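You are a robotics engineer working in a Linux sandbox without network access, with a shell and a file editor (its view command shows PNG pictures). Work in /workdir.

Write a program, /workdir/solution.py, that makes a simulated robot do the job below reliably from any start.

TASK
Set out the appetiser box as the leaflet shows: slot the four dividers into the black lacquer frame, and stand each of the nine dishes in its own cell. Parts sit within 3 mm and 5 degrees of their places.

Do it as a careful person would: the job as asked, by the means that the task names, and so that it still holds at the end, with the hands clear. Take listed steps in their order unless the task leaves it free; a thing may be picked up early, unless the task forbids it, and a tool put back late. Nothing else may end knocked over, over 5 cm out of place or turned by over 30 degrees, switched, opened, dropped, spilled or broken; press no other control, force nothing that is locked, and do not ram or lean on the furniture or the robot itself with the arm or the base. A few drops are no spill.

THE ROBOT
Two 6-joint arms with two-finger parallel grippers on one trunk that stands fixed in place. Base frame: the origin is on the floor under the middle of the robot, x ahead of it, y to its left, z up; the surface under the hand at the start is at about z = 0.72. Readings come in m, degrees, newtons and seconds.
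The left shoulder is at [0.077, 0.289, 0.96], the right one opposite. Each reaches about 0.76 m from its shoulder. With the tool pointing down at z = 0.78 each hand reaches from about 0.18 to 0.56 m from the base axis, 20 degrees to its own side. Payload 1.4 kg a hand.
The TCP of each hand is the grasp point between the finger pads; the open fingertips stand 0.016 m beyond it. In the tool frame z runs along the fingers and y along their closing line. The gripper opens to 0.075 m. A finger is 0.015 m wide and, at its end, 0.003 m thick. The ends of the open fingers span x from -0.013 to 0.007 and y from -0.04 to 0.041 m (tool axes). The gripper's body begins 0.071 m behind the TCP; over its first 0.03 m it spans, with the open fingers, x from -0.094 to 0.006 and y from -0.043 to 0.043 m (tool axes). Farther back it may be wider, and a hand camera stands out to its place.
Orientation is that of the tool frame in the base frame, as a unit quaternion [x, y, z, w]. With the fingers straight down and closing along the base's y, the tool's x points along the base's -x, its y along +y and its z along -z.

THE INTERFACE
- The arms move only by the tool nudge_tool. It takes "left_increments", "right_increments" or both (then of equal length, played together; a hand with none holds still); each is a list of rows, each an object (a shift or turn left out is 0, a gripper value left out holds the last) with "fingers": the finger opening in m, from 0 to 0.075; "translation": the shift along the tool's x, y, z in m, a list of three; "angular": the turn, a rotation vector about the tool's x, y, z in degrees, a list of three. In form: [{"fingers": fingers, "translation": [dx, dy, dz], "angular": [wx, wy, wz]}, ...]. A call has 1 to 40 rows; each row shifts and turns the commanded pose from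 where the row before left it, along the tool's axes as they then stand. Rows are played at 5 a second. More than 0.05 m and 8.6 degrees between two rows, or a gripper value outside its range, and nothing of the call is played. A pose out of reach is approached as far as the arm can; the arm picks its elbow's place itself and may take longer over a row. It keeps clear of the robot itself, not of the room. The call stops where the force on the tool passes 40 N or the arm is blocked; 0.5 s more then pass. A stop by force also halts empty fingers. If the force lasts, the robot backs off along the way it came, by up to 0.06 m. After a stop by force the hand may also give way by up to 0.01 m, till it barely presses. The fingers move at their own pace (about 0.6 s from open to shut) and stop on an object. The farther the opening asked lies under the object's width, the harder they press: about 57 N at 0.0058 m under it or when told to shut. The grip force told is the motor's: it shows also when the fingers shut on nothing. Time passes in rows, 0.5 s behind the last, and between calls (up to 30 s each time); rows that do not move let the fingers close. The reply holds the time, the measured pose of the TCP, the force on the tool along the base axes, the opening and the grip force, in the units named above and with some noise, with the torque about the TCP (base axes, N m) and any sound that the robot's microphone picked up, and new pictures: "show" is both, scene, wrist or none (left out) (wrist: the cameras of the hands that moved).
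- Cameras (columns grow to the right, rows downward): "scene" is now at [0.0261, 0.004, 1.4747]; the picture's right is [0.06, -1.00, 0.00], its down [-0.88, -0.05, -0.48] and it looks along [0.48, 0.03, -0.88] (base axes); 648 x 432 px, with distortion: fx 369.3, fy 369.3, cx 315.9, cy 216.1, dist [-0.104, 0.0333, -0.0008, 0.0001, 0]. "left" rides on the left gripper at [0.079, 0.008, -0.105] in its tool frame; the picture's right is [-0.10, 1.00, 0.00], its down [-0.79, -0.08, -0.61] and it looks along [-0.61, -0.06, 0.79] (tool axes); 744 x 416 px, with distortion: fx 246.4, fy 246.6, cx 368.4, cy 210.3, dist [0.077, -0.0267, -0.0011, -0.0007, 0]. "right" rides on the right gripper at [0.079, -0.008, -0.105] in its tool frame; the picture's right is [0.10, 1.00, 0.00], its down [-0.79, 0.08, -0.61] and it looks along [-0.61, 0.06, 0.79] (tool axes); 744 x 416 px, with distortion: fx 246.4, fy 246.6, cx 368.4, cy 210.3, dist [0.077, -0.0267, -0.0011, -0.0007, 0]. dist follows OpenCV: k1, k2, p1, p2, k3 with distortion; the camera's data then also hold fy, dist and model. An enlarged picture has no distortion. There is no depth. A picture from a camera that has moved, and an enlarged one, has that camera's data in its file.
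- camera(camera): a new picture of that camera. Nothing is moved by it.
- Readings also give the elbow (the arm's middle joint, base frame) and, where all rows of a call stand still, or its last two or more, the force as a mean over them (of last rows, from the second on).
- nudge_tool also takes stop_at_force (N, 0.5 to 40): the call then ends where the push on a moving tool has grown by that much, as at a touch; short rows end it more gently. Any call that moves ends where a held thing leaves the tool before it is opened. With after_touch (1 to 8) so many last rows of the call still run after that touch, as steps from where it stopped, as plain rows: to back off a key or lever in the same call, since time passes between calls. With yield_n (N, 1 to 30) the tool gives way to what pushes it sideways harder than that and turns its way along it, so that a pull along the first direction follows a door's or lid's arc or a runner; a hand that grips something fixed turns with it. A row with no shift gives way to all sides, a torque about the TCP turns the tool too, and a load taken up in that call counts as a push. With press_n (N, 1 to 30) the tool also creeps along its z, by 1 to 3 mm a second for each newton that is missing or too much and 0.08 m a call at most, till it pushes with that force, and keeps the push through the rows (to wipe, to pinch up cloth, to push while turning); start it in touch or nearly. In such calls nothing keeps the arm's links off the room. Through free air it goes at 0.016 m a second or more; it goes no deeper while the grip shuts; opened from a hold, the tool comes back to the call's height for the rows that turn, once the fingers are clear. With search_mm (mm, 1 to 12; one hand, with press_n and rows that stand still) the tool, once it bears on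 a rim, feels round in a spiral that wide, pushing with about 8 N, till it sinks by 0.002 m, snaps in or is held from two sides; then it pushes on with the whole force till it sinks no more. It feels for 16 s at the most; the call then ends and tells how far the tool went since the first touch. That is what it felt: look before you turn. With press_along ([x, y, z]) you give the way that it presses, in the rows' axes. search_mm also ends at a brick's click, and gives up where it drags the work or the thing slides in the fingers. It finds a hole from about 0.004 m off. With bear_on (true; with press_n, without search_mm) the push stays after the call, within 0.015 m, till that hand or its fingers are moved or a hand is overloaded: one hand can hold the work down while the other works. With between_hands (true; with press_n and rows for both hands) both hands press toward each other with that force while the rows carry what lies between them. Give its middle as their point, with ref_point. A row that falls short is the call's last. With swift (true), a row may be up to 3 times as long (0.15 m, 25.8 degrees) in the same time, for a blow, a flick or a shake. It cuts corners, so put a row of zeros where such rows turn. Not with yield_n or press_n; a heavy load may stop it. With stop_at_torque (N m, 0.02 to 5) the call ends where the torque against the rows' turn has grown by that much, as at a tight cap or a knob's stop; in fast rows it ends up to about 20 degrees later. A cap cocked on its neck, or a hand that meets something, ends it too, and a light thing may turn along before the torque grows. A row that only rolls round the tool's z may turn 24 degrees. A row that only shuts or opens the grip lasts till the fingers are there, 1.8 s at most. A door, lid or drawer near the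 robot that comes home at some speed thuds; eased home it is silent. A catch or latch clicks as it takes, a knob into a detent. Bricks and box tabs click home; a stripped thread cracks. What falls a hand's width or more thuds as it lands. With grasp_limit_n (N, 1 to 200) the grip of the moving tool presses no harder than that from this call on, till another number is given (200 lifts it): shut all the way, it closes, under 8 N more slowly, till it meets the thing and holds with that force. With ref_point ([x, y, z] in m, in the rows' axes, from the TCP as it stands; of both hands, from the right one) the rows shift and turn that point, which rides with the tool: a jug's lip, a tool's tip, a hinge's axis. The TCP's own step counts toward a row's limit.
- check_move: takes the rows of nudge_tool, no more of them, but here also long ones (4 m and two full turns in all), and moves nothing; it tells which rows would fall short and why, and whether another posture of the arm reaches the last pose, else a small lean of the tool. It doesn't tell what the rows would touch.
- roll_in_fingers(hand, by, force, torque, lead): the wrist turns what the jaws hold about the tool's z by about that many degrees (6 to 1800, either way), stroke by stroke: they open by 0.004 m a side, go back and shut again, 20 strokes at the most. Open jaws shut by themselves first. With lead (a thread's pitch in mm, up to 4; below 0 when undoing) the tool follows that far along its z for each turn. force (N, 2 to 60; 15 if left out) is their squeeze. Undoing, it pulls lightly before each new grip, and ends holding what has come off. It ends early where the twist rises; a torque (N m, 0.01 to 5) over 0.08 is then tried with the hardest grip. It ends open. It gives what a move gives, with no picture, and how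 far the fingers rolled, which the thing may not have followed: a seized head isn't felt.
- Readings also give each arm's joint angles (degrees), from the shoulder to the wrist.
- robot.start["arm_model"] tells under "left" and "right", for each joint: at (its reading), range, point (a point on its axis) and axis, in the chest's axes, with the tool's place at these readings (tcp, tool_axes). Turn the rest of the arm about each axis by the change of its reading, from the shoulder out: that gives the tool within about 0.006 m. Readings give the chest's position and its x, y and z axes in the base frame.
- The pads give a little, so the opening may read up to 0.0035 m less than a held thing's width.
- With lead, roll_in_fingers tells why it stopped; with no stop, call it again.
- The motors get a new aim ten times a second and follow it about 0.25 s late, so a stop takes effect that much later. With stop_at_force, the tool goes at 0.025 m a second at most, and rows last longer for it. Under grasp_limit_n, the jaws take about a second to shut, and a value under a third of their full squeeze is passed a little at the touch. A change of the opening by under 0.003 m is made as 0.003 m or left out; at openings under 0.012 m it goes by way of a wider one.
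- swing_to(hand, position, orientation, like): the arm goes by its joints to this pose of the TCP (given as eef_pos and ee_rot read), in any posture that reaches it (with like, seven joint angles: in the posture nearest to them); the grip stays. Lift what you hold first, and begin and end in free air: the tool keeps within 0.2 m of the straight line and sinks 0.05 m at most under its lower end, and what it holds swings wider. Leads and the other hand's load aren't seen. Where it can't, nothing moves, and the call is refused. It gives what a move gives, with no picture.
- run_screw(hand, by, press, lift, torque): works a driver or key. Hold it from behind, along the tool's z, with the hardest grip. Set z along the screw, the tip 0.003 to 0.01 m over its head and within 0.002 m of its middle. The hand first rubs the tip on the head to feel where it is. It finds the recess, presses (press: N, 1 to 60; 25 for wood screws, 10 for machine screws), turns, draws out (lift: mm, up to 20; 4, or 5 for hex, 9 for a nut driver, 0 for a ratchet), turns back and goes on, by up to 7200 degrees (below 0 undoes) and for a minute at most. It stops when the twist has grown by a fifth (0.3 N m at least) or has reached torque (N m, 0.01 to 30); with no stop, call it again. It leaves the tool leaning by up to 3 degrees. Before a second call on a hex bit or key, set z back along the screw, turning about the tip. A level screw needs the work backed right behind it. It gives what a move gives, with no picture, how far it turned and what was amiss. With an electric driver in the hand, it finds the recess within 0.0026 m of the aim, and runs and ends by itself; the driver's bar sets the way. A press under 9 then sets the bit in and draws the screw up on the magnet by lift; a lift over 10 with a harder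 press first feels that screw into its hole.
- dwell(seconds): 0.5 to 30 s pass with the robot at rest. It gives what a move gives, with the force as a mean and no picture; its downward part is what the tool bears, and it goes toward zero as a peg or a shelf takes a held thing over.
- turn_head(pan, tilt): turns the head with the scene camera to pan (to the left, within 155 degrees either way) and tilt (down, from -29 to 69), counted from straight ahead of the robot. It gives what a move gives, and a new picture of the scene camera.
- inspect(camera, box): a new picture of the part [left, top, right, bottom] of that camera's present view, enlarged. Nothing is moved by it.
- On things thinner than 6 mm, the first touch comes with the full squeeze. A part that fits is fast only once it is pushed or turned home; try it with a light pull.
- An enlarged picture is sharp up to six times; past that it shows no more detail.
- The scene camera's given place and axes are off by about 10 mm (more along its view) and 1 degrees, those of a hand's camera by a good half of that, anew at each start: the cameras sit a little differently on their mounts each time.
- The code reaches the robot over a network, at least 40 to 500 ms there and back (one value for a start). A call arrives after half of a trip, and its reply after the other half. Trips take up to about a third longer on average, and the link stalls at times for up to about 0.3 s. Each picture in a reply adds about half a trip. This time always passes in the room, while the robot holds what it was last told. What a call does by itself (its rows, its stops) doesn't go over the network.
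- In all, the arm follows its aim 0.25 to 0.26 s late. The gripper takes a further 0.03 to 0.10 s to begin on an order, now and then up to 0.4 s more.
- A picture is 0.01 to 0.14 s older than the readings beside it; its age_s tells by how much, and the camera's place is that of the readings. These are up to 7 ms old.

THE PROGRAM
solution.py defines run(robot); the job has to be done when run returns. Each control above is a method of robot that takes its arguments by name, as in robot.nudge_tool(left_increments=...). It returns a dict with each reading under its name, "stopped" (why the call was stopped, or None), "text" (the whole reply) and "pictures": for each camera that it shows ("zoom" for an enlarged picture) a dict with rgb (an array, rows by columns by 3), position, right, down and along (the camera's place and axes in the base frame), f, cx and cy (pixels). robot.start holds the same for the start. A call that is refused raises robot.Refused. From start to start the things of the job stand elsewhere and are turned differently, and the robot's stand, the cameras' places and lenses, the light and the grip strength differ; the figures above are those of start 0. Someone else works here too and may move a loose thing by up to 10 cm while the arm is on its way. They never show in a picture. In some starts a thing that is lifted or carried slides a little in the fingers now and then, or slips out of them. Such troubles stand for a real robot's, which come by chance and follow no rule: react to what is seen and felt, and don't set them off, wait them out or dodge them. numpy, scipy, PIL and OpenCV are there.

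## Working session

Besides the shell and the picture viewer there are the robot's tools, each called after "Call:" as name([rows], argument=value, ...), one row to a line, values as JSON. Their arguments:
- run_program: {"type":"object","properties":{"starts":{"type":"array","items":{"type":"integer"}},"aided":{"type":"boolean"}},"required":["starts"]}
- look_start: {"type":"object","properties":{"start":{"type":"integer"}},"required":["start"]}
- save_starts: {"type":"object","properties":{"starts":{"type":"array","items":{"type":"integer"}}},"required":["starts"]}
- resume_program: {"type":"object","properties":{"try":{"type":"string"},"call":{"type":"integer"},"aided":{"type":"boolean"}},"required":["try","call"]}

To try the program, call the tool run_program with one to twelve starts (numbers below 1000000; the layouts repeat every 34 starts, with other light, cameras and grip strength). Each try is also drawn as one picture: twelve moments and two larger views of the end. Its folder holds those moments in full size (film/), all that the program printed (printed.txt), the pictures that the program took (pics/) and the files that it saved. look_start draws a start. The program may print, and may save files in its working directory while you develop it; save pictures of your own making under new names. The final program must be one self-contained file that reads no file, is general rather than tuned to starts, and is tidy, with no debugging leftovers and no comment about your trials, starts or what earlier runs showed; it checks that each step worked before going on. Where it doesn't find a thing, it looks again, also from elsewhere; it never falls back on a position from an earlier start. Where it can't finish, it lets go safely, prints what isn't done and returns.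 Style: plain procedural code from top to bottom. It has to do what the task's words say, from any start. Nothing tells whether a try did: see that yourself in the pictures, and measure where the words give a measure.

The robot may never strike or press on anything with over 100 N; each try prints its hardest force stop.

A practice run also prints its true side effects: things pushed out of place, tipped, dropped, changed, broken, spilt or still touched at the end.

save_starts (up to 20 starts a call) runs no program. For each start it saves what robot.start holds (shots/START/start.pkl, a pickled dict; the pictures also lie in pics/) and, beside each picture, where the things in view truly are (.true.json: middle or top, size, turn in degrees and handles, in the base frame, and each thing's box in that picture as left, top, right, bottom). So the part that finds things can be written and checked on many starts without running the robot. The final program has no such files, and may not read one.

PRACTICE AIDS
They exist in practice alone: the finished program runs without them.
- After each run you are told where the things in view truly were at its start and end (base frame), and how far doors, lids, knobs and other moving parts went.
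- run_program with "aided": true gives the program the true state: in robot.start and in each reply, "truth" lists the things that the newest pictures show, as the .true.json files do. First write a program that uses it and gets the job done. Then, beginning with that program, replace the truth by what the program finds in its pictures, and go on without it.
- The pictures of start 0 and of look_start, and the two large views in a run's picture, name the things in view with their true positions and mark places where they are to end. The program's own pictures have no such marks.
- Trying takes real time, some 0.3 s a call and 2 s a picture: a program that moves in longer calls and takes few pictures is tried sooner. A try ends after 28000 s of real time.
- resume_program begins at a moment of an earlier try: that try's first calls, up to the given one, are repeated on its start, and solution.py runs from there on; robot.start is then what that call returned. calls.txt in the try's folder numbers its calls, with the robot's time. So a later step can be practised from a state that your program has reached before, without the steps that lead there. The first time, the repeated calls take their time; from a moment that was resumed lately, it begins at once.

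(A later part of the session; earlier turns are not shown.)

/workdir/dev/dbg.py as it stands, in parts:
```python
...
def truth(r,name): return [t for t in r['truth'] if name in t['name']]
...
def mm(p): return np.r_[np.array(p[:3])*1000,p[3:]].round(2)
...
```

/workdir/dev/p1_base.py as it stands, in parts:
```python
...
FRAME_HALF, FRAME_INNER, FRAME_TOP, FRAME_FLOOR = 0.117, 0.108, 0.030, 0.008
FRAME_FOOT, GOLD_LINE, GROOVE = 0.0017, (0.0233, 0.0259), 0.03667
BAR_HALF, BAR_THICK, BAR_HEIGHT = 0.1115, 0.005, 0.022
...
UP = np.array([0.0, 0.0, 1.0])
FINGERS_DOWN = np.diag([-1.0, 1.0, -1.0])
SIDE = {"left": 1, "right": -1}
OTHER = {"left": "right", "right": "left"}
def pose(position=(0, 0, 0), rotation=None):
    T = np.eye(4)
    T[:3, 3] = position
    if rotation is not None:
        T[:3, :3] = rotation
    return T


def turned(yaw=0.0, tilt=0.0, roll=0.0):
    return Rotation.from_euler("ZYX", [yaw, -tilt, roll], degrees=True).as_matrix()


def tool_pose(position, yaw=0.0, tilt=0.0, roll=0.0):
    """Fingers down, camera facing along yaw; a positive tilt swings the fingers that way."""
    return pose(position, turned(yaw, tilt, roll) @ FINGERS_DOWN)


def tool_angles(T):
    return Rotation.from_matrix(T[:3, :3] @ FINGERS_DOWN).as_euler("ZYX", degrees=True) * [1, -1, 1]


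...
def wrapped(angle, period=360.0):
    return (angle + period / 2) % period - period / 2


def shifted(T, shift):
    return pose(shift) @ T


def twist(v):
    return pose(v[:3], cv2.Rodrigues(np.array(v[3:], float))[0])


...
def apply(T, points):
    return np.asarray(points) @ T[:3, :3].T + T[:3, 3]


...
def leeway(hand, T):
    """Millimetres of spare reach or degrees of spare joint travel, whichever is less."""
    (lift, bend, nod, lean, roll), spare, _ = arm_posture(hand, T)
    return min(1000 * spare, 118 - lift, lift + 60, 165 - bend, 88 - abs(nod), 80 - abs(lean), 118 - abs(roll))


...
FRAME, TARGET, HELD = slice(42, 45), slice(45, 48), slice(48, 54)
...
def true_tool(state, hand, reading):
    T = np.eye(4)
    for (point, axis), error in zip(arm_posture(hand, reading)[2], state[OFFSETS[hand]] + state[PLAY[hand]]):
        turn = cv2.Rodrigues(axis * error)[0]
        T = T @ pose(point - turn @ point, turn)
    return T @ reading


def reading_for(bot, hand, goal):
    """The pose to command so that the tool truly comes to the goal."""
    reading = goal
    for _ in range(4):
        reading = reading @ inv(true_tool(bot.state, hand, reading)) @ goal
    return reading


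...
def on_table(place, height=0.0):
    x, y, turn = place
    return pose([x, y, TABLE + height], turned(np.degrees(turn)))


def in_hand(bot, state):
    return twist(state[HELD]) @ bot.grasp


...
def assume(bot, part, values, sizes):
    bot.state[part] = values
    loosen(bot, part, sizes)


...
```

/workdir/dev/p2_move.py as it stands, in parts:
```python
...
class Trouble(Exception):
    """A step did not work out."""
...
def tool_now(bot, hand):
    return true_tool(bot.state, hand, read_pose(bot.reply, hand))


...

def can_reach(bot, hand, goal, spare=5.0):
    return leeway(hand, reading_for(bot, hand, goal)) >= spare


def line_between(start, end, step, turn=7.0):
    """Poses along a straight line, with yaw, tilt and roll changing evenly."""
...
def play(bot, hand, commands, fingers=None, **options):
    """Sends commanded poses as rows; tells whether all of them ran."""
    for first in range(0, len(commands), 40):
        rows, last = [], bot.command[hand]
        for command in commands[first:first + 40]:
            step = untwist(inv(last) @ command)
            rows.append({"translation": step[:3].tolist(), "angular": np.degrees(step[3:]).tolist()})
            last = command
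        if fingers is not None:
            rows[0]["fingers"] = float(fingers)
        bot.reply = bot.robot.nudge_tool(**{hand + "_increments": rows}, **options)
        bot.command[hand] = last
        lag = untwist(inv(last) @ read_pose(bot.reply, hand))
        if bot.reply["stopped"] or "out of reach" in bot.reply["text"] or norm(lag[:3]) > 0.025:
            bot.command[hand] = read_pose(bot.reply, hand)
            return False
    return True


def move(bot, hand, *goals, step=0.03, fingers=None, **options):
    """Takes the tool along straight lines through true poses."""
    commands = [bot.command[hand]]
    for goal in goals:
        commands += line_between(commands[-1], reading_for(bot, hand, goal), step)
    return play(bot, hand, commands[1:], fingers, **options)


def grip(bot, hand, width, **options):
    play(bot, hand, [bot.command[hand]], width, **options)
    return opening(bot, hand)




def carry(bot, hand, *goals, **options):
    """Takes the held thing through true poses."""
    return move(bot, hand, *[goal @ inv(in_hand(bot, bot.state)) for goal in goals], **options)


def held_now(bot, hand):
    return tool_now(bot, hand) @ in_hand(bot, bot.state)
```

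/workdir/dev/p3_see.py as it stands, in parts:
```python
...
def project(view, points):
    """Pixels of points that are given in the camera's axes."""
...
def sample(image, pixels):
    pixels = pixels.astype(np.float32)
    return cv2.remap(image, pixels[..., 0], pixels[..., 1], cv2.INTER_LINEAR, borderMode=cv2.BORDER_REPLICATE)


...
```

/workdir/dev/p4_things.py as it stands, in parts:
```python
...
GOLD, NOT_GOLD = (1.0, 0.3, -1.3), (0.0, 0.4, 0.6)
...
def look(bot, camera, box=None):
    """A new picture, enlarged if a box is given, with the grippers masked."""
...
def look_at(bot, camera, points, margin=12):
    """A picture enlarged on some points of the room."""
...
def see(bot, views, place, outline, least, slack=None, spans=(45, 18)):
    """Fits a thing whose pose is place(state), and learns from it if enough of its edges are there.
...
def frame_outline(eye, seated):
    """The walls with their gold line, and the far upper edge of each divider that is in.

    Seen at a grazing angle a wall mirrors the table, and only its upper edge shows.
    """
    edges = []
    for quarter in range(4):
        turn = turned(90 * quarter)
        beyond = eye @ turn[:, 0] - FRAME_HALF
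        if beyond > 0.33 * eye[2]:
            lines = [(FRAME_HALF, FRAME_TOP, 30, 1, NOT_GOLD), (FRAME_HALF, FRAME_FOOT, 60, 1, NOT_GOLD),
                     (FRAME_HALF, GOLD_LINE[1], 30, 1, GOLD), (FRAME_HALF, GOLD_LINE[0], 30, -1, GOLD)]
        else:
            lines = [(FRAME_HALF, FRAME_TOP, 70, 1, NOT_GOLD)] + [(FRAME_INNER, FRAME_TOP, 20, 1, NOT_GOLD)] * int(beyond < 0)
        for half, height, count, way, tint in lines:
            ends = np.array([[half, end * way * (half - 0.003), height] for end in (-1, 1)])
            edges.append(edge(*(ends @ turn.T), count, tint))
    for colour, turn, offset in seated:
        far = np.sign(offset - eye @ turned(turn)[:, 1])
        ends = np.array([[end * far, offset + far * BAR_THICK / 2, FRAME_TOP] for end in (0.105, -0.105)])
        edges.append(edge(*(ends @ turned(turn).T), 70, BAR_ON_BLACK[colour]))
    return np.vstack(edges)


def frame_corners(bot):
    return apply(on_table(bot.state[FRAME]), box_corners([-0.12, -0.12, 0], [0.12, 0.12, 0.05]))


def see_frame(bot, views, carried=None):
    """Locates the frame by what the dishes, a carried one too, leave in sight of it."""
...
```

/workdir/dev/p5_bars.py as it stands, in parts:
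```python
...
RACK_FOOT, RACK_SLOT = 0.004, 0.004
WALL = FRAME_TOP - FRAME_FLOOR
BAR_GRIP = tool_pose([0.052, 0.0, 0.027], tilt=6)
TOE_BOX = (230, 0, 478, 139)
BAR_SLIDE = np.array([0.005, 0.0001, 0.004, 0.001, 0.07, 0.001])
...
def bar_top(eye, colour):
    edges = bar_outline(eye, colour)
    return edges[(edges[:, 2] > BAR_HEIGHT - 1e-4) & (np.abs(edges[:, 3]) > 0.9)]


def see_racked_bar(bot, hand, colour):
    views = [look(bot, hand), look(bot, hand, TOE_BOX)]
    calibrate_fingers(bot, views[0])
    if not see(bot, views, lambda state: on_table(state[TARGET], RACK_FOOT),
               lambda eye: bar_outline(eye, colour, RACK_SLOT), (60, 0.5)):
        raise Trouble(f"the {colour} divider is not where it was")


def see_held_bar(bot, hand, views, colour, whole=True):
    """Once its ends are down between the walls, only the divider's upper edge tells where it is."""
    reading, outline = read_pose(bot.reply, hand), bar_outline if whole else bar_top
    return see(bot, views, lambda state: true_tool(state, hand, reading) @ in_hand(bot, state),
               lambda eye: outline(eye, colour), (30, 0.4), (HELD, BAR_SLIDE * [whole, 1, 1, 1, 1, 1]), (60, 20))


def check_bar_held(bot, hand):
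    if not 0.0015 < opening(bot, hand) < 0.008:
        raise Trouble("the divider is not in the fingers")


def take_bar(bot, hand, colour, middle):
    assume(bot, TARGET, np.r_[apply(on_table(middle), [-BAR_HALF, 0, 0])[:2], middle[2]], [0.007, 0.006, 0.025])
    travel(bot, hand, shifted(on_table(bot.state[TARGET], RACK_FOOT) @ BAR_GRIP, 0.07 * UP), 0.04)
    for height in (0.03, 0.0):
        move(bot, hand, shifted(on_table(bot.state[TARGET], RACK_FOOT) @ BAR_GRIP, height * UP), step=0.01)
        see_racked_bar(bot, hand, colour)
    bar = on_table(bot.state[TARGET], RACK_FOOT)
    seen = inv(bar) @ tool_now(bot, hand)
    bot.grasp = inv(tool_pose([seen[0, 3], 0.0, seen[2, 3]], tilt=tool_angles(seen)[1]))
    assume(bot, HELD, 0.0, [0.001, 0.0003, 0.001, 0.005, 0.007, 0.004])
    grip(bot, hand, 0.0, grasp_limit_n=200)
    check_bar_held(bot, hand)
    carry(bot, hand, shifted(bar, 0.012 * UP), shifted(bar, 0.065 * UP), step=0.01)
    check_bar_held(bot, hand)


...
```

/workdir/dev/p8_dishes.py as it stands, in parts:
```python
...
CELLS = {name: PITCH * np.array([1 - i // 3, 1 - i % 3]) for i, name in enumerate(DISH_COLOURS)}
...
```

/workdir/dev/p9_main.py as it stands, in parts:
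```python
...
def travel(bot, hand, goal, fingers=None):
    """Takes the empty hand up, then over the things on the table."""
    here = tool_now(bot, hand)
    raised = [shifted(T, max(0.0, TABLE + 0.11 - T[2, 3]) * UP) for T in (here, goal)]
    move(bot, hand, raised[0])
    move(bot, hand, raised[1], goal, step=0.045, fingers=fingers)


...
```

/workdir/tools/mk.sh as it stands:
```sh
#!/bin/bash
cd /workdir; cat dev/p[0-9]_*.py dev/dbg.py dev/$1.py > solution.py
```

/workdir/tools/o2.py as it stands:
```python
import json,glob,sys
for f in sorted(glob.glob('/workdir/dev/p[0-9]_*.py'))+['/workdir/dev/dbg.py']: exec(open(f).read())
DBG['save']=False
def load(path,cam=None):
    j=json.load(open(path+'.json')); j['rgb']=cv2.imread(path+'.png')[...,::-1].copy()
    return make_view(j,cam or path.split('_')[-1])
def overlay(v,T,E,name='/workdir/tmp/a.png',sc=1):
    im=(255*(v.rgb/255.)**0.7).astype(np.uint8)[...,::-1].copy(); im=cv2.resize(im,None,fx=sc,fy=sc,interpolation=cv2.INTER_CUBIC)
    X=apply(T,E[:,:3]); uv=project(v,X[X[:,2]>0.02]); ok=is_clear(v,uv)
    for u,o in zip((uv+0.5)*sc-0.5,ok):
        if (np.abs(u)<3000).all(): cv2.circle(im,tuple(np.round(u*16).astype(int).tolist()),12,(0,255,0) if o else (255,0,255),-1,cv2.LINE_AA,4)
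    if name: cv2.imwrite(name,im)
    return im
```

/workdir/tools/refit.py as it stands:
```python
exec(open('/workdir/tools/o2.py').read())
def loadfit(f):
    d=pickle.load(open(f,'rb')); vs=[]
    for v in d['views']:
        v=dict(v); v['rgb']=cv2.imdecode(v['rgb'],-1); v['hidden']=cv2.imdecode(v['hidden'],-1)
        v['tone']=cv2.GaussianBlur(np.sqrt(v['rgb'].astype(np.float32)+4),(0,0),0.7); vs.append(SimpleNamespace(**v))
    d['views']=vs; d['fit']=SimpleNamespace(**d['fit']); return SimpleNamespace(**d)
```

```bash
cd /workdir && cat runs/022_start42/printed.txt | cut -c1-700
```

```text
left fingers True
right fingers True
ref          lag=[-0.7  0.9  0.5] [ 0.3 -0.4 -0.2] F=[-0.6, -0.2, 0.9] 
ref          lag=[ 0.7  0.6 -1. ] [ 0.2 -0.4 -0.1] F=[0.7, -0.6, 0.2] 
tiny z       lag=[0.7 0.6 0.5] [ 0.2 -0.4 -0.1] F=[0.2, 0.0, 1.2] 
tiny z       lag=[0.7 0.6 2. ] [ 0.2 -0.4 -0.1] F=[0.1, -0.2, 0.2] 
tiny z       lag=[0.7 0.6 3.6] [ 0.2 -0.4 -0.1] F=[0.2, -0.9, 0.8] 
ref          lag=[-0.4 -0.5  5.4] [ 0.  -0.4 -0.1] F=[-0.8, 0.4, 2.2] 
wiggle       lag=[-0.8 -0.9  3. ] [-0.4 -0.1 -0.2] F=[-0.9, 1.6, 1.0] 
wiggle       lag=[ 0.5 -1.6  3.9] [-0.5  0.2 -0.1] F=[-1.9, 1.0, 0.4] 
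wiggle       lag=[-1.  -1.3  3.5] [-0.3 -0.1 -0.1] F=[-0.5, 1.1, 0.7] 
wiggle       lag=[-0.6 -2.8  4.2] [-0.5  0.1 -0.4] F=[-0.3, 1.4, 0.2] 
ref          lag=[-0.2 -1.6  5.4] [ 0.1 -0.4  0.3] F=[-0.3, 0.4, 1.3] 
time_s: 72.6
left_eef_pos: [0.3298, 0.1684, 0.8054]
left_ee_rot: [0.704, 0.705, -0.057, 0.061]
left_ft_force: [-0.3, 0.4, 1.3]
left_ft_torque: [0.02, 0.04, 0.02]
left_width: 0.0
left_finger_force: 40.1
left_joint angles: [28.7, 18.8, 0.0, 124.2, 32.1, 81.7, -60.9]
left_elbow: [0.1522, 0.25, 1.2098]
right_eef_pos: [0.3294, -0.2174, 0.9604]
right_ee_rot: [-0.002, 1.0, 0.003, 0.0]
right_ft_force: [0.7, 0.2, -0.8]
right_ft_torque: [-0.02, 0.03, 0.03]
right_width: 0.075
right_finger_force: 0.1
right_joint angles: [14.7, 11.4, 0.0, 96.4, 72.1, 89.7, 14.5]
right_elbow: [0.13, -0.282, 1.219]
left joints allow a turn about the tool's z of: [50.0, -190.0]
chest position: [0.0, -0.0001, 0.9601]
chest axes: [[1.0, 0.0, 0.0], [0.0, 1.0, 0.0], [0.0, 0.0, 1.0]]
head pan, tilt: [-10.0, 54.6]
down 0.740   lag=[-0.9 -0.2  6. ] [ 0.1 -0.4  0.3] F=[-0.5, -0.3, 0.3] 
down 0.732   lag=[-0.5 -1.1  5.4] [-0.1 -0.4  0.3] F=[-1.1, -0.4, 0.4] 
down 0.726   lag=[-0.9 -0.3  9.6] [ 0.1 -0.6 -0. ] F=[-2.7, 0.2, 16.0] 
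down 0.726   lag=[-0.9 -0.3  9.6] [ 0.1 -0.6 -0. ] F=[-2.1, -0.4, 17.3] 
down 0.726   lag=[-0.9 -0.3  9.6] [ 0.1 -0.6 -0. ] F=[-2.0, -0.7, 16.9] 
time_s: 79.4
left_eef_pos: [0.3291, 0.1697, 0.7356]
left_ee_rot: [0.704, 0.705, -0.058, 0.058]
left_ft_force: [-2.0, -0.7, 16.9]
left_mean force: [-2.0, -0.56, 17.35]
left_ft_torque: [0.08, 0.03, 0.02]
left_width: 0.0
left_finger_force: 40.0
left_joint angles: [28.6, 30.8, 0.0, 127.8, 16.9, 81.8, -61.0]
left_elbow: [0.196, 0.2259, 1.1872]
right_eef_pos: [0.3294, -0.2174, 0.9604]
right_ee_rot: [-0.002, 1.0, 0.003, 0.0]
right_ft_force: [0.5, 0.4, -0.2]
right_mean force: [0.31, 0.24, 0.22]
right_ft_torque: [-0.01, -0.01, 0.03]
right_width: 0.075
right_finger_force: 0.1
right_joint angles: [14.7, 11.4, 0.0, 96.4, 72.1, 89.7, 14.5]
right_elbow: [0.13, -0.282, 1.219]
left joints allow a turn about the tool's z of: [50.0, -190.0]
chest position: [-0.0002, -0.0002, 0.9601]
chest axes: [[1.0, 0.0, 0.0002], [0.0, 1.0, 0.0001], [-0.0002, -0.0001, 1.0]]
head pan, tilt: [-10.0, 54.6]
ref          lag=[-0.6 -2.3  6.7] [-0.3 -0.3  0.4] F=[-0.1, 0.2, 2.5] 
down         lag=[-0.2 -0.8  6.3] [ 0.1 -0.4  0.3] F=[0.3, -0.3, 11.1] 
wiggle       lag=[ 0.1 -0.3  6.7] [-0.4 -0.3  0.2] F=[2.0, -0.7, 5.0] 
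wiggle       lag=[ 0.1 -0.4  6.4] [-0.5 -0.4  0. ] F=[0.0, -1.4, 7.5] 
wiggle       lag=[-0.1 -0.8  6.5] [-0.4 -0.3  0.1] F=[-0.5, 0.8, 2.4] 
ref          lag=[ 0.8 -1.8  5. ] [-0.3 -0.3  0.2] F=[0.2, 0.1, 0.6] 
                                                                                                                                                                                                                                                                                                                                                                                                                                                                                                                                                                                                                                                                                                                            
```

```bash
cd /workdir && python3 - <<'EOF'
p='/workdir/dev/p2_move.py'; s=open(p).read()
s=s.replace('''            rows.append({"translation": step[:3].tolist(), "angular": np.degrees(step[3:]).tolist()})
            last = command
''','''            shift, turn = step[:3].round(4), np.degrees(step[3:]).round(1)
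            rows.append({"translation": shift.tolist(), "angular": turn.tolist()})
            last = last @ twist(np.r_[shift, np.radians(turn)])
''').replace('"""Sends commanded poses as rows; tells whether all of them ran."""','"""Sends commanded poses as rows, rounded as the robot takes them; tells whether all of them ran."""')
s=s.replace('''def can_reach(bot, hand, goal, spare=5.0):
    return leeway(hand, reading_for(bot, hand, goal)) >= spare


''','').replace("\n\n\n\n\ndef carry","\n\n\ndef carry")
open(p,'w').write(s)
EOF
cat >> dev/dbg.py <<'EOF'
def true_miss(bot,name):
    r=bot.robot.camera(camera='scene'); F=truth(r,'frame')[0]; D=truth(r,name)[0]
    return mm(np.r_[apply(inv(on_table([*F['centre'][:2],np.radians(wrapped(F['yaw'],90))])),D['centre'])[:2]-CELLS[name],0]),D['centre'][2],D['tilt']
EOF
cat > tmp/t4.py <<'EOF'
exec(open('/workdir/tools/refit.py').read())
out=[]
for f in sorted(glob.glob('/workdir/runs/021_start*/f*_frame_l.pkl')):
    d=loadfit(f)
    if len(d.views)<2 or d.views[1].focal[0]<700: continue
    eye=inv(d.fit.pose)[:3,3]; v=d.views[1]
    if eye[2]>0.2 or eye[1]<0.1: continue
    gx=np.sign(eye[0])*GROOVE
    X,Y=np.meshgrid(gx+np.arange(-0.008,0.008,0.00005),np.arange(0.120,0.104,-0.00005))
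    im=sample(np.float32(v.rgb),project(v,apply(d.fit.pose,np.dstack([X,Y,0*X+FRAME_TOP]))))
    im=cv2.GaussianBlur(im,(0,0),3); lo,hi=np.percentile(im[100:],[1,80])
    out.append(np.clip((im-lo)/(hi-lo)*200,0,255).astype(np.uint8)[...,::-1].copy())
    for k in range(0,320,20): cv2.line(out[-1],(k,0),(k,8),(0,255,0)); cv2.line(out[-1],(0,k),(8,k),(0,255,0))
print(len(out)); out=out[::2][:10]
cv2.imwrite('/workdir/tmp/a.png',np.vstack([np.hstack(out[:5]),np.hstack(out[5:10])]))
EOF
python3 tmp/t4.py
```

```text
26
```

View /workdir/tmp/a.png

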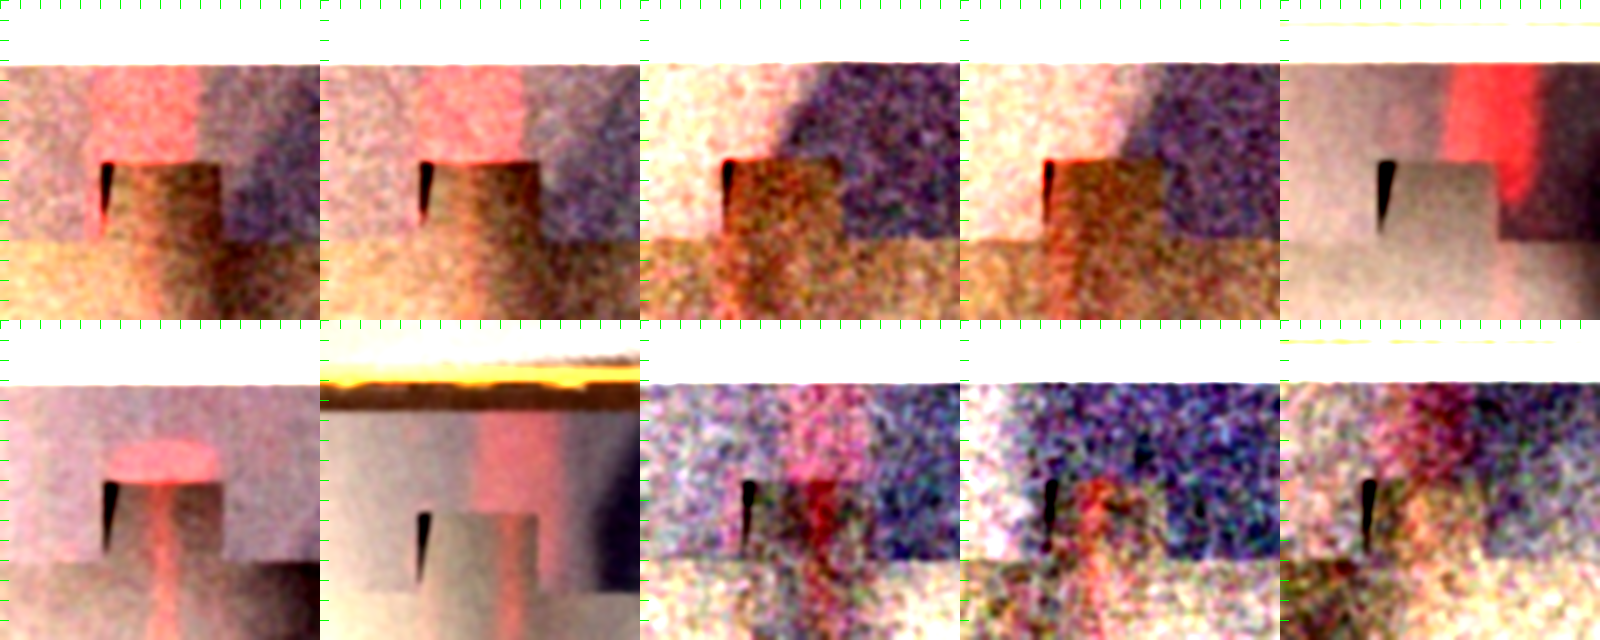

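```bash
cd /workdir && python3 - <<'EOF'
p='/workdir/dev/p4_things.py'; s=open(p).read()
a=s.index("        beyond = eye @ turn[:, 0] - FRAME_HALF"); b=s.index("        for half, height, count, way, tint in lines:")
s=s[:a]+'''        facing = (eye @ turn[:, 0] - FRAME_HALF) / eye[2]
        lines = [(FRAME_HALF, FRAME_TOP, 30 if facing > 0.33 else 70, 1, NOT_GOLD)]
        if facing < 0:
            lines += [(FRAME_INNER, FRAME_TOP, 20, 1, NOT_GOLD)]
        if facing > 0.2:
            lines += [(FRAME_HALF, GOLD_LINE[1], 30, 1, GOLD), (FRAME_HALF, GOLD_LINE[0], 30, -1, GOLD)]
        if facing > 0.33:
            lines += [(FRAME_HALF, FRAME_FOOT, 60, 1, NOT_GOLD)]
'''+s[b:]
open(p,'w').write(s)

p='/workdir/dev/p5_bars.py'; s=open(p).read()
s=s.replace("BAR_GRIP = tool_pose([0.052, 0.0, 0.027], tilt=6)","BAR_GRIP = tool_pose([0.052, 0.0, 0.025], tilt=6)")
a=s.index("def take_bar")
s=s[:a]+'''def close_on_bar(bot, hand, bar):
    seen = inv(bar) @ tool_now(bot, hand)
    bot.grasp = inv(tool_pose([seen[0, 3], 0.0, seen[2, 3]], tilt=tool_angles(seen)[1]))
    assume(bot, HELD, 0.0, [0.001, 0.0003, 0.001, 0.005, 0.007, 0.004])
    grip(bot, hand, 0.0, grasp_limit_n=200)
    check_bar_held(bot, hand)


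def take_bar(bot, hand, colour, middle):
    assume(bot, TARGET, np.r_[apply(on_table(middle), [-BAR_HALF, 0, 0])[:2], middle[2]], [0.007, 0.006, 0.025])
    travel(bot, hand, shifted(on_table(bot.state[TARGET], RACK_FOOT) @ BAR_GRIP, 0.07 * UP), 0.04)
    for height in (0.03, 0.0):
        move(bot, hand, shifted(on_table(bot.state[TARGET], RACK_FOOT) @ BAR_GRIP, height * UP), step=0.01)
        see_racked_bar(bot, hand, colour)
    bar = on_table(bot.state[TARGET], RACK_FOOT)
    close_on_bar(bot, hand, bar)
    carry(bot, hand, shifted(bar, 0.012 * UP), shifted(bar, 0.065 * UP), step=0.01)
    check_bar_held(bot, hand)


def seat_pose(state, slot):
    _, turn, offset = slot
    return on_table(state[FRAME]) @ pose(rotation=turned(turn)) @ pose([-BAR_HALF, offset, FRAME_FLOOR])


def steer_bar(bot, hand, slot, *places, step=0.01):
    """A place is the toe's x, y and z from its seat, and the divider's yaw, tilt and roll."""
    carry(bot, hand, *[seat_pose(bot.state, slot) @ pose(p[:3], turned(*p[3:])) for p in places], step=step)
    check_bar_held(bot, hand)


def watch_frame(bot, hand):
    """Puts the idle hand where its camera sees the frame from the side."""
    yaw = -65 * SIDE[hand]
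    centre = on_table(bot.state[FRAME], 0.225)[:3, 3]
    travel(bot, hand, tool_pose(centre - 0.235 * turned(yaw)[:, 0], yaw, 33), 0.075)


def side_view(bot, hand):
    view = look_at(bot, hand, frame_corners(bot))
    if not see_frame(bot, [view]):
        raise Trouble("the frame is not where it was")
    return view


def measure_bar(bot, hand, slot, in_air=False):
    """The place of the held divider, from both hands' cameras."""
    own = [look(bot, hand, TOE_BOX), look(bot, hand)]
    see_frame(bot, own[::-1])
    side = side_view(bot, OTHER[hand])
    bot.cov[HELD, HELD] += np.diag(np.square(BAR_SLIDE * [in_air, 1, 1, 1, 1, 1])) / 100
    seen = [see_held_bar(bot, hand, views, slot[0], in_air) for views in ([side], own)]
    if not any(seen):
        raise Trouble("the held divider can't be made out")
    T = inv(seat_pose(bot.state, slot)) @ held_now(bot, hand)
    place = np.r_[T[:3, 3], tool_angles(T @ pose(rotation=FINGERS_DOWN))]
    print('   bar', mm(place), 'held', mm(np.r_[bot.state[HELD][:3], np.degrees(bot.state[HELD][3:])]), [int(x) for x in seen + [in_air]], bot.reply[hand + '_ft_force'])
    return place


def feel_in(bot, hand, slot, start, end, swing, rock=0.0):
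    """Eases the divider from one place to another, swinging to and fro and rocked so that its low corner leads."""
    phase = np.linspace(0, 4 * np.pi, 38)
    places = np.linspace(start, end, len(phase)) + np.outer(np.sin(phase), swing)
    places[:-1, 5] -= rock * np.cos(phase[:-1])
    steer_bar(bot, hand, slot, *places)


def engage_bar(bot, hand, slot):
    """The toe sideways into its groove, then the other end down into its own; tells whether both are in."""
    depth = WALL - 0.009
    steer_bar(bot, hand, slot, [0.01, 0, depth + 0.05, 0, 10, 0], [0.01, 0, depth + 0.02, 0, 10, 0], step=0.03)
    measure_bar(bot, hand, slot, True)
    steer_bar(bot, hand, slot, [0.01, 0, depth, 0, 10, 0], step=0.004)
    for size in (0.003, 0.004, 0.005):
        feel_in(bot, hand, slot, [0.004, 0, depth, 0, 10, 0], [-0.003, 0, depth, 0, 10, 0], [0, size, 0, 0, 0, 0])
        if measure_bar(bot, hand, slot)[0] < 0.0028:
            break
    else:
        return False
    steer_bar(bot, hand, slot, [-0.004, 0, depth, 0, 7, 0], [-0.004, 0, depth, 0, 4, 0], step=0.002)
    for size, tilt, push in ((1.2, 3.0, 0.005), (1.7, 1.5, 0.007), (2.2, 1.5, 0.009)):
        feel_in(bot, hand, slot, [-push, 0, depth, 0, tilt, 0], [-push, 0, depth, 0, -0.5, 0], [0, 0, 0, size, 0, 0], 4)
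        place = measure_bar(bot, hand, slot)
        if place[2] + 2 * BAR_HALF * max(0, np.sin(np.radians(place[4]))) < WALL - 0.004:
            return True
    return False


def press_home(bot, hand, slot):
    """Presses the divider down and lets go; tells whether it sits. If not, it is gripped anew."""
    def lying(state):
        return seat_pose(state, slot) @ twist(state[HELD])

    feel_in(bot, hand, slot, [0, 0, 0.012, 0, 0, 0], [0, 0, -0.003, 0, -0.5, 0], [0.003, 0, 0, 0, 0, 0])
    grip(bot, hand, 0.02)
    side = side_view(bot, OTHER[hand])
    assume(bot, HELD, 0.0, [0.0005, 0.0003, 0.008, 0.01, 0.05, 0.001])
    seen = see(bot, [side], lying, lambda eye: bar_top(eye, slot[0]), (30, 0.5), None, (40, 15))
    ends = apply(twist(bot.state[HELD]), [[0, 0, 0], [2 * BAR_HALF, 0, 0]])[:, 2]
    print('   home', seen, (1000 * ends).round(1), bot.reply[hand + '_ft_force'])
    if seen and ends.max() < 0.0025:
        return True
    move(bot, hand, lying(bot.state) @ BAR_GRIP, step=0.005)
    close_on_bar(bot, hand, lying(bot.state))
    return False


def set_bar(bot, slot):
    """The left hand, on the rack's side, sets a divider while the right one watches."""
    colour = slot[0]
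    watch_frame(bot, "right")
    side_view(bot, "right")
    take_bar(bot, "left", colour, min(bot.bars[colour], key=lambda middle: middle[1]))
    for _ in range(4):
        if engage_bar(bot, "left", slot) and any(press_home(bot, "left", slot) for _ in range(2)):
            bot.seated.append(slot)
            return
        carry(bot, "left", shifted(held_now(bot, "left"), 0.035 * UP), step=0.005)
    raise Trouble(f"the {colour} divider won't go into its grooves")
'''
s=s.replace('''    return see(bot, views, lambda state: true_tool(state, hand, reading) @ in_hand(bot, state),
               lambda eye: outline(eye, colour), (30, 0.4),''','''    return see(bot, views, lambda state: true_tool(state, hand, reading) @ in_hand(bot, state),
               lambda eye: outline(eye, colour), (25, 0.4),''')
open(p,'w').write(s)
EOF
cat > tools/bars.sh <<'EOF'
#!/bin/bash
grep -E "^   bar|^== bar|TROUBLE|lag|home" $1/printed.txt | python3 -c "
import sys,re
for l in sys.stdin:
    if l.startswith('   bar'):
        g=[[float(x) for x in re.findall(r'-?\d+\.?\d*',t)] for t in re.findall(r'\[([^\]]*)\]',l)]
        print(' '.join(f'{v:.1f}' for v in g[0][:5]),'|',f'{g[1][0]:.0f} {g[1][2]:.0f} {g[1][4]:.1f}','air'*int(g[2][2]),'' if g[2][0] and g[2][1] else g[2][:2])
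    else: print(l.strip()[:45])
"
EOF
cat > tools/sum.py <<'EOF'
import sys,glob,re
for d in sorted(glob.glob(f'/workdir/runs/{sys.argv[1]}_start*')):
    out=[]; cur=None
    for l in open(d+'/printed.txt'):
        l=l.strip()
        if l.startswith('== bar'): out.append('\n  '+l[8:13].strip("',")+':')
        elif l.startswith('== frame'): out.append('F')
        elif l.startswith('== '): out.append('\n  '+l[3:7]+':' if 'edam' in l else '| '+l[3:7]+':')
        elif l.startswith('bar '):
            g=[[float(x) for x in re.findall(r'-?\d+\.?\d*',t)] for t in re.findall(r'\[([^\]]*)\]',l)]
            out.append(f'A({g[1][0]:.0f},{g[1][2]:.0f},{g[1][4]:.0f})' if g[2][2] else 't' if g[0][4]>6 else f'h{g[0][2]+223*g[0][4]/57.3:.0f}')
        elif l.startswith('home'): out.append(re.sub(r'\s+',' ',l[5:l.index(']')+1]).replace('True ',''))
        elif l.startswith('aside'): out.append('aside')
        elif l.startswith('miss'): out.append('m')
        elif l.startswith('HEAD') or l.startswith('TRUE'):
            v=[float(x) for x in re.findall(r'-?\d+\.?\d*',l)]; out.append(f'{l[0]}{v[0]:.1f},{v[1]:.1f}')
        elif l.startswith('TROUBLE'): out.append('!'+l[8:]+'!')
    print(d[-12:],' '.join(out))
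EOF
tools/mk.sh e9; python3 -c "import solution"
```

```text
(no output)
```

Call:
run_program(starts=[34,42,53,36], aided=true)

```text
start 34: the program ran to its end; ended at 454 s after 240 calls; force stops 0; side effects: hb low1 is still touched; picture: runs/023_start34/film.png
truly, at the start (base frame, m): lacquer frame middle [0.568, 0.118, 0.735], turned -61.0 degrees; red divider middle [0.44, 0.448, 0.735], turned 0.0 degrees; pale divider middle [0.44, 0.396, 0.735], turned 0.0 degrees; red divider middle [0.44, 0.344, 0.735], turned 0.0 degrees; pale divider middle [0.44, 0.292, 0.735], turned 0.0 degrees; edamame dish middle [0.352, 0.022, 0.742], turned 22.0 degrees; tofu dish middle [0.521, -0.239, 0.742], turned 68.0 degrees; pumpkin dish middle [0.528, -0.114, 0.742], turned 108.0 degrees; black bean dish middle [0.702, -0.133, 0.742], turned -114.0 degrees; radish dish middle [0.349, -0.197, 0.742], turned 91.0 degrees; roe dish middle [0.553, -0.362, 0.742], turned -81.0 degrees; omelette dish middle [0.36, 0.1, 0.742], turned 174.0 degrees; cucumber dish middle [0.264, -0.071, 0.742], turned 132.0 degrees; plum dish middle [0.419, -0.106, 0.742], turned 139.0 degrees; sushi boat leaflet middle [0.43, 0.891, 0.873], turned 180.0 degrees
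truly, at the end (base frame, m): lacquer frame middle [0.46, -0.008, 0.735], turned -89.0 degrees; red divider middle [0.44, 0.448, 0.735], turned 0.0 degrees; pale divider middle [0.44, 0.396, 0.735], turned 0.0 degrees; red divider middle [0.496, -0.007, 0.772], turned -89.0 degrees; pale divider middle [0.44, 0.292, 0.735], turned 0.0 degrees; edamame dish middle [0.432, -0.244, 0.742], turned 20.0 degrees; tofu dish middle [0.521, -0.239, 0.742], turned 68.0 degrees; pumpkin dish middle [0.471, -0.324, 0.742], turned 82.0 degrees; black bean dish middle [0.702, -0.133, 0.742], turned -114.0 degrees; radish dish middle [0.349, -0.197, 0.742], turned 91.0 degrees; omelette dish middle [0.339, 0.192, 0.742], turned -172.0 degrees; cucumber dish middle [0.264, -0.071, 0.742], turned 132.0 degrees; plum dish middle [0.392, -0.324, 0.742], turned 106.0 degrees; appetiser leaflet middle [0.847, 0.14, 0.853], turned -88.0 degrees
me_r found=364 share=0.95 surprise=0.6/0.3
   [85] held_bar_r found=69 share=0.88 surprise=2.3/0.5
   [86] held_bar_l found=24 share=0.92 surprise=0.4/0.2
   bar [ 0.86  0.47 14.87  0.11 10.61  0.04] held [-2.03 -0.04  2.12 -0.09 -0.38  0.03] [1, 0, 0] [-3.7, 0.1, 0.7]
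   [87] frame_l found=258 share=0.84 surprise=0.8/0.8
   [88] frame_r found=352 share=0.93 surprise=0.5/0.4
   [89] held_bar_r found=70 share=0.90 surprise=3.6/0.5
   [90] held_bar_l found=23 share=0.92 surprise=0.1/0.1
   bar [ 0.09  0.29  8.93 -0.08  1.95 -0.48] held [-2.   -0.    1.51 -0.09 -1.68  0.  ] [1, 0, 0] [5.5, -3.7, -0.1]
   [91] frame_r found=334 share=0.92 surprise=0.6/0.5
   [92] s_home_r found=67 share=0.96 surprise=0.4/0.4
   home True [3.3 2.2] [0.6, 0.0, 0.6]
   [93] frame_r found=335 share=0.93 surprise=0.5/0.5
   [94] s_home_r found=66 share=0.96 surprise=0.5/0.5
   home True [3.6 2.5] [1.8, -0.8, 0.1]
TROUBLE the red divider won't go into its grooves
                                                                                                                                                                                                                                                                                                                                                                                                                                                                                                                                                                                                                                                                                                                                                                                                                                                                                                                                                                                                                                                                                                                                                                                                                                                                                                                                                                                                                                                                                                                                                            
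0 ["the red divider won't go into its grooves"]

start 42: the program ran to its end; ended at 389 s after 230 calls; force stops 0; side effects: hb high1 is still touched; picture: runs/023_start42/film.png
truly, at the start (base frame, m): lacquer frame middle [0.619, 0.015, 0.735], turned -97.0 degrees; red divider middle [0.54, 0.348, 0.735], turned 0.0 degrees; pale divider middle [0.54, 0.296, 0.735], turned 0.0 degrees; red divider middle [0.54, 0.244, 0.735], turned 0.0 degrees; pale divider middle [0.54, 0.192, 0.735], turned 0.0 degrees; edamame dish middle [0.428, -0.224, 0.742], turned -77.0 degrees; tofu dish middle [0.559, -0.346, 0.742], turned -109.0 degrees; pumpkin dish middle [0.39, -0.046, 0.742], turned -87.0 degrees; black bean dish middle [0.679, -0.183, 0.742], turned 135.0 degrees; radish dish middle [0.456, -0.432, 0.742], turned -44.0 degrees; roe dish middle [0.783, -0.203, 0.742], turned 144.0 degrees; omelette dish middle [0.657, -0.342, 0.742], turned -178.0 degrees; cucumber dish middle [0.358, -0.132, 0.742], turned -113.0 degrees; plum dish middle [0.747, -0.386, 0.742], turned 47.0 degrees; sushi boat leaflet middle [0.53, 0.791, 0.873], turned 180.0 degrees
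truly, at the end (base frame, m): lacquer frame middle [0.441, -0.032, 0.735], turned -91.0 degrees; red divider middle [0.404, -0.031, 0.739], turned -92.0 degrees; pale divider middle [0.54, 0.296, 0.735], turned 0.0 degrees; red divider middle [0.478, -0.033, 0.739], turned -91.0 degrees; pale divider middle [0.479, 0.0, 0.802], turned -1.0 degrees; edamame dish middle [0.428, -0.224, 0.742], turned -77.0 degrees; tofu dish middle [0.559, -0.346, 0.742], turned -109.0 degrees; pumpkin dish middle [0.518, -0.225, 0.742], turned -115.0 degrees; black bean dish middle [0.679, -0.183, 0.742], turned 135.0 degrees; radish dish middle [0.456, -0.432, 0.742], turned -44.0 degrees; roe dish middle [0.783, -0.203, 0.742], turned 144.0 degrees; omelette dish middle [0.657, -0.342, 0.742], turned -178.0 degrees; cucumber dish middle [0.376, -0.302, 0.742], turned -142.0 degrees; plum dish middle [0.747, -0.386, 0.742], turned 47.0 degrees
found=302 share=0.75 surprise=0.8/0.6
   [74] held_bar_r found=91 share=0.95 surprise=0.7/0.1
   [75] held_bar_l found=18 share=1.00 surprise=1.0/0.7
   bar [-0.75 -0.52 13.46  0.03  0.63 -0.39] held [-0.58 -0.22  2.07  0.06  0.74 -0.02] [1, 0, 0] [-1.9, 4.5, 0.1]
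   [76] frame_r found=294 share=0.83 surprise=0.6/0.5
   [77] s_home_r found=90 share=0.98 surprise=0.0/0.0
   home True [0.  0.2] [-0.4, 0.8, -1.1]
   [78] frame_s found=1004 share=0.80 surprise=0.4/0.3
== bar ('pale', 0, 0.03667) [ 0.4399 -0.0259  0.0025]
   [79] frame_r found=500 share=0.82 surprise=1.7/1.0
   [80] racked_bar_l found=175 share=0.72 surprise=2.0/2.0
   [81] racked_bar_l found=141 share=0.68 surprise=0.5/0.5
   [82] frame_l found=502 share=0.77 surprise=1.9/1.5
   [83] frame_r found=384 share=0.64 surprise=1.8/0.5
   [84] held_bar_r found=86 share=0.35 surprise=2.9/0.9
   [85] held_bar_l found=19 share=0.22 surprise=0.6/0.2
TROUBLE the held divider can't be made out
                                                                                                                                                                                                                                                                                                                                                                                                                                                                                                                                                                                                                                                                                                                                                                                                                                                                                                                                                                                                                                                                                                                                                                                                                                                                                                                                                                                                                                                                                                                                                            
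3 ["the held divider can't be made out"]

start 53: the program ran to its end; ended at 962 s after 590 calls; force stops 0; side effects: none; picture: runs/023_start53/film.png
truly, at the start (base frame, m): lacquer frame middle [0.497, 0.116, 0.735], turned -111.0 degrees; red divider middle [0.54, 0.448, 0.735], turned 0.0 degrees; pale divider middle [0.54, 0.396, 0.735], turned 0.0 degrees; red divider middle [0.54, 0.344, 0.735], turned 0.0 degrees; pale divider middle [0.54, 0.292, 0.735], turned 0.0 degrees; edamame dish middle [0.475, -0.262, 0.742], turned -176.0 degrees; tofu dish middle [0.47, -0.117, 0.742], turned 147.0 degrees; pumpkin dish middle [0.733, -0.037, 0.742], turned -134.0 degrees; black bean dish middle [0.513, -0.402, 0.742], turned 148.0 degrees; radish dish middle [0.663, -0.305, 0.742], turned -23.0 degrees; roe dish middle [0.587, -0.188, 0.742], turned -167.0 degrees; omelette dish middle [0.383, -0.238, 0.742], turned -45.0 degrees; cucumber dish middle [0.62, -0.105, 0.742], turned 85.0 degrees; plum dish middle [0.382, -0.151, 0.742], turned 65.0 degrees; lantern leaflet middle [0.48, -0.711, 0.873], turned 0.0 degrees
truly, at the end (base frame, m): lacquer frame middle [0.439, -0.021, 0.735], turned -90.0 degrees; red divider middle [0.402, -0.021, 0.739], turned -90.0 degrees; pale divider middle [0.54, 0.396, 0.735], turned 0.0 degrees; red divider middle [0.475, -0.021, 0.739], turned -90.0 degrees; pale divider middle [0.438, 0.015, 0.739], turned 0.0 degrees; edamame dish middle [0.514, 0.052, 0.75], turned -143.0 degrees; tofu dish middle [0.511, -0.021, 0.75], turned -165.0 degrees; pumpkin dish middle [0.511, -0.095, 0.75], turned -92.0 degrees; black bean dish middle [0.438, 0.051, 0.75], turned -142.0 degrees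; radish dish middle [0.439, -0.021, 0.75], turned 14.0 degrees; roe dish middle [0.438, -0.095, 0.75], turned -145.0 degrees; omelette dish middle [0.367, 0.053, 0.75], turned 3.0 degrees; cucumber dish middle [0.365, -0.021, 0.75], turned 108.0 degrees; plum dish middle [0.366, -0.096, 0.75], turned 72.0 degrees; lantern leaflet middle [0.48, -0.711, 0.873], turned 0.0 degrees
0.95 surprise=1.2/0.4
   miss [  1.72  -5.05 -30.51] held [ 0.85 -0.04 -0.73  0.06 -0.48 -0.  ]
   [237] frame_r found=132 share=0.90 surprise=0.7/0.5
   [238] held_dish_r found=77 share=0.94 surprise=2.6/0.9
   miss [ 1.48 -1.32 -4.86] held [ 1.76 -0.28 -0.21  0.11 -0.21 -0.  ]
   [239] frame_r found=127 share=0.90 surprise=0.6/0.5
   [240] held_dish_r found=79 share=0.96 surprise=2.2/0.8
   miss [-0.8   0.34 -4.25] held [ 1.11 -0.1  -0.77  0.13 -0.22 -0.  ]
   [241] frame_r found=138 share=0.78 surprise=0.4/0.2
   [242] standing_dish_r found=116 share=0.97 surprise=0.5/0.5
   stands True [ 0.5  -1.15  0.  ]
   [243] frame_s found=823 share=0.73 surprise=0.4/0.4
   [244] standing_dish_s found=109 share=0.91 surprise=1.2/1.2
   HEAD [ 0.36 -1.3   0.  ]
   TRUE [ 0.34 -1.66  0.  ] 0.75 0
                                                                                                                                                                                                                                                                                                                                                                                                                                                                                                                                                                                                                                                                                                                                                                                                                                                                                                                                                                                                                                                                                                                                                                                                                                                                    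                                                                                                                                                                                                                                                                                        
4 [np.float64(2.0), np.float64(1.1), np.float64(1.5), np.float64(1.4), np.float64(0.3), 'the roe dish has gone from under the hand', np.float64(1.9), np.float64(1.6), np.float64(0.7), np.float64(1.4)]

start 36: the program ran to its end; ended at 760 s after 455 calls; force stops 0; side effects: none; picture: runs/023_start36/film.png
truly, at the start (base frame, m): lacquer frame middle [0.45, -0.031, 0.735], turned -86.0 degrees; red divider middle [0.39, 0.298, 0.735], turned 0.0 degrees; pale divider middle [0.39, 0.246, 0.735], turned 0.0 degrees; red divider middle [0.39, 0.194, 0.735], turned 0.0 degrees; pale divider middle [0.39, 0.142, 0.735], turned 0.0 degrees; edamame dish middle [0.608, -0.342, 0.742], turned 167.0 degrees; tofu dish middle [0.505, -0.355, 0.742], turned 154.0 degrees; pumpkin dish middle [0.486, -0.21, 0.742], turned 71.0 degrees; black bean dish middle [0.386, -0.283, 0.742], turned 103.0 degrees; radish dish middle [0.342, -0.37, 0.742], turned 106.0 degrees; roe dish middle [0.247, -0.154, 0.742], turned 110.0 degrees; omelette dish middle [0.231, -0.393, 0.742], turned 145.0 degrees; cucumber dish middle [0.257, -0.299, 0.742], turned -105.0 degrees; plum dish middle [0.336, -0.498, 0.742], turned -51.0 degrees
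truly, at the end (base frame, m): lacquer frame middle [0.45, -0.031, 0.735], turned -86.0 degrees; red divider middle [0.413, -0.033, 0.739], turned -86.0 degrees; pale divider middle [0.447, 0.006, 0.739], turned 4.0 degrees; red divider middle [0.487, -0.028, 0.739], turned -86.0 degrees; pale divider middle [0.452, -0.067, 0.739], turned 4.0 degrees; edamame dish middle [0.518, 0.049, 0.75], turned -154.0 degrees; tofu dish middle [0.522, -0.025, 0.75], turned -167.0 degrees; pumpkin dish middle [0.527, -0.099, 0.75], turned 79.0 degrees; black bean dish middle [0.445, 0.043, 0.75], turned 142.0 degrees; radish dish middle [0.45, -0.03, 0.75], turned 157.0 degrees; roe dish middle [0.455, -0.103, 0.75], turned 98.0 degrees; omelette dish middle [0.231, -0.393, 0.742], turned 145.0 degrees; cucumber dish middle [0.257, -0.299, 0.742], turned -105.0 degrees; plum dish middle [0.336, -0.498, 0.742], turned -51.0 degrees; sushi boat leaflet middle [0.38, 0.741, 0.873], turned 180.0 degrees
9103, put_yaw=47.950861916989474)
   [184] standing_dish_r found=112 share=0.93 surprise=0.8/0.8
   [185] standing_dish_r found=46 share=0.38 surprise=0.5/0.5
TROUBLE the omelette dish is not between the fingers
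   [186] frame_s found=920 share=0.83 surprise=0.1/0.1
== omelette 9 [ 0.4458 -0.027   0.0753]
   [187] standing_dish_r found=112 share=0.93 surprise=0.3/0.3
   set omelette right namespace(spot=array([0.3672, 0.0406]), tilt=0, take_yaw=-27.868783627443182, put_yaw=47.952159223824005)
   [188] standing_dish_r found=108 share=0.90 surprise=0.4/0.4
   [189] standing_dish_r found=41 share=0.34 surprise=0.4/0.4
TROUBLE the omelette dish is not between the fingers
                                                                                                                                                                                                                                                                                                                                                                                                                                                                                                                                                                                                                                                                                                                                                                                                                                                                                                                                                                                                                                                                                                                                                                                                                                                                                                                                                                                                                                                                                                                                                            
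4 ['the divider is not in the fingers', 'the divider is not in the fingers', np.float64(1.7), np.float64(1.9), np.float64(1.2), np.float64(1.3), np.float64(0.6), np.float64(1.2), 'the omelette dish is not between the fingers', 'the omelette dish is not between the fingers', 'the omelette dish is not between the fingers']
```

```bash
cd /workdir && python3 tools/sum.py 023
```

```text
/023_start34 F aside F aside F aside F aside F 
  red: A(-1,1,1) t h13 [2.9 2.6] [3.9 2.8] A(-2,4,-1) t h14 [3.5 2.4] [3.6 2.4] A(-1,3,-0) t h15 [2.9 2.4] [3.5 2.5] A(-2,3,-1) t h17 [3.3 2.2] [3.6 2.5] !the red divider won't go into its grooves!
/023_start36 
  red: A(-1,1,1) t h13 [2.2 1.7] 
  red: A(1,-0,1) t h13 [1.2 2. ] 
  pale: !the divider is not in the fingers! 
  pale: A(-0,-4,2) t h16 [-0.3 0.1] 
  pale: !the divider is not in the fingers! 
  pale: A(0,1,1) t h15 [-0.1 0.1] 
  edam: m m m m H-0.8,1.6 T0.1,1.7 | tofu: m m m m H-1.7,0.8 T-1.1,1.0 | pump: m m m m H-1.2,0.1 T-1.3,0.1 | blac: m m m m H-0.9,0.9 T0.2,0.8 | radi: m m m m H-0.5,0.4 T0.1,1.0 | roe : m m m m H0.2,1.2 T-0.0,1.2 | omel: !the omelette dish is not between the fingers! | omel: !the omelette dish is not between the fingers! | omel: !the omelette dish is not between the fingers!
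/023_start42 F aside F aside F F 
  red: A(-3,2,0) t h11 [2. 2.] 
  red: A(-1,1,0) t h12 [2.3 2.3] 
  pale: A(-0,1,1) t h16 [0. 0.2] 
  pale: !the held divider can't be made out!
/023_start53 F aside F aside F 
  red: A(-1,3,-0) t t t A(-1,2,-0) t h12 [1.9 2.3] 
  red: A(-12,0,-0) t h12 [1.1 2.4] 
  pale: A(-1,2,0) t h15 [0.4 0.3] 
  pale: A(4,0,0) t h23 h18 [0.4 0.7] 
  edam: m m m m H2.0,-0.1 T1.7,-0.3 | tofu: m m m H-1.1,-0.3 T-1.3,0.0 | pump: aside | pump: m m m m H-1.4,-0.5 T-1.3,-0.7 | blac: m m m H-0.6,-1.3 T-1.0,-1.3 | radi: aside | radi: m m m m H-0.3,0.1 T0.0,0.0 | roe : !the roe dish has gone from under the hand! | roe : m m H-1.7,-0.9 T-1.0,-0.7 | omel: m m m H1.4,0.7 T1.3,0.7 | cucu: m m m m H-0.6,0.2 T-0.7,0.0 | plum: m m m H0.4,-1.3 T0.3,-1.7
```

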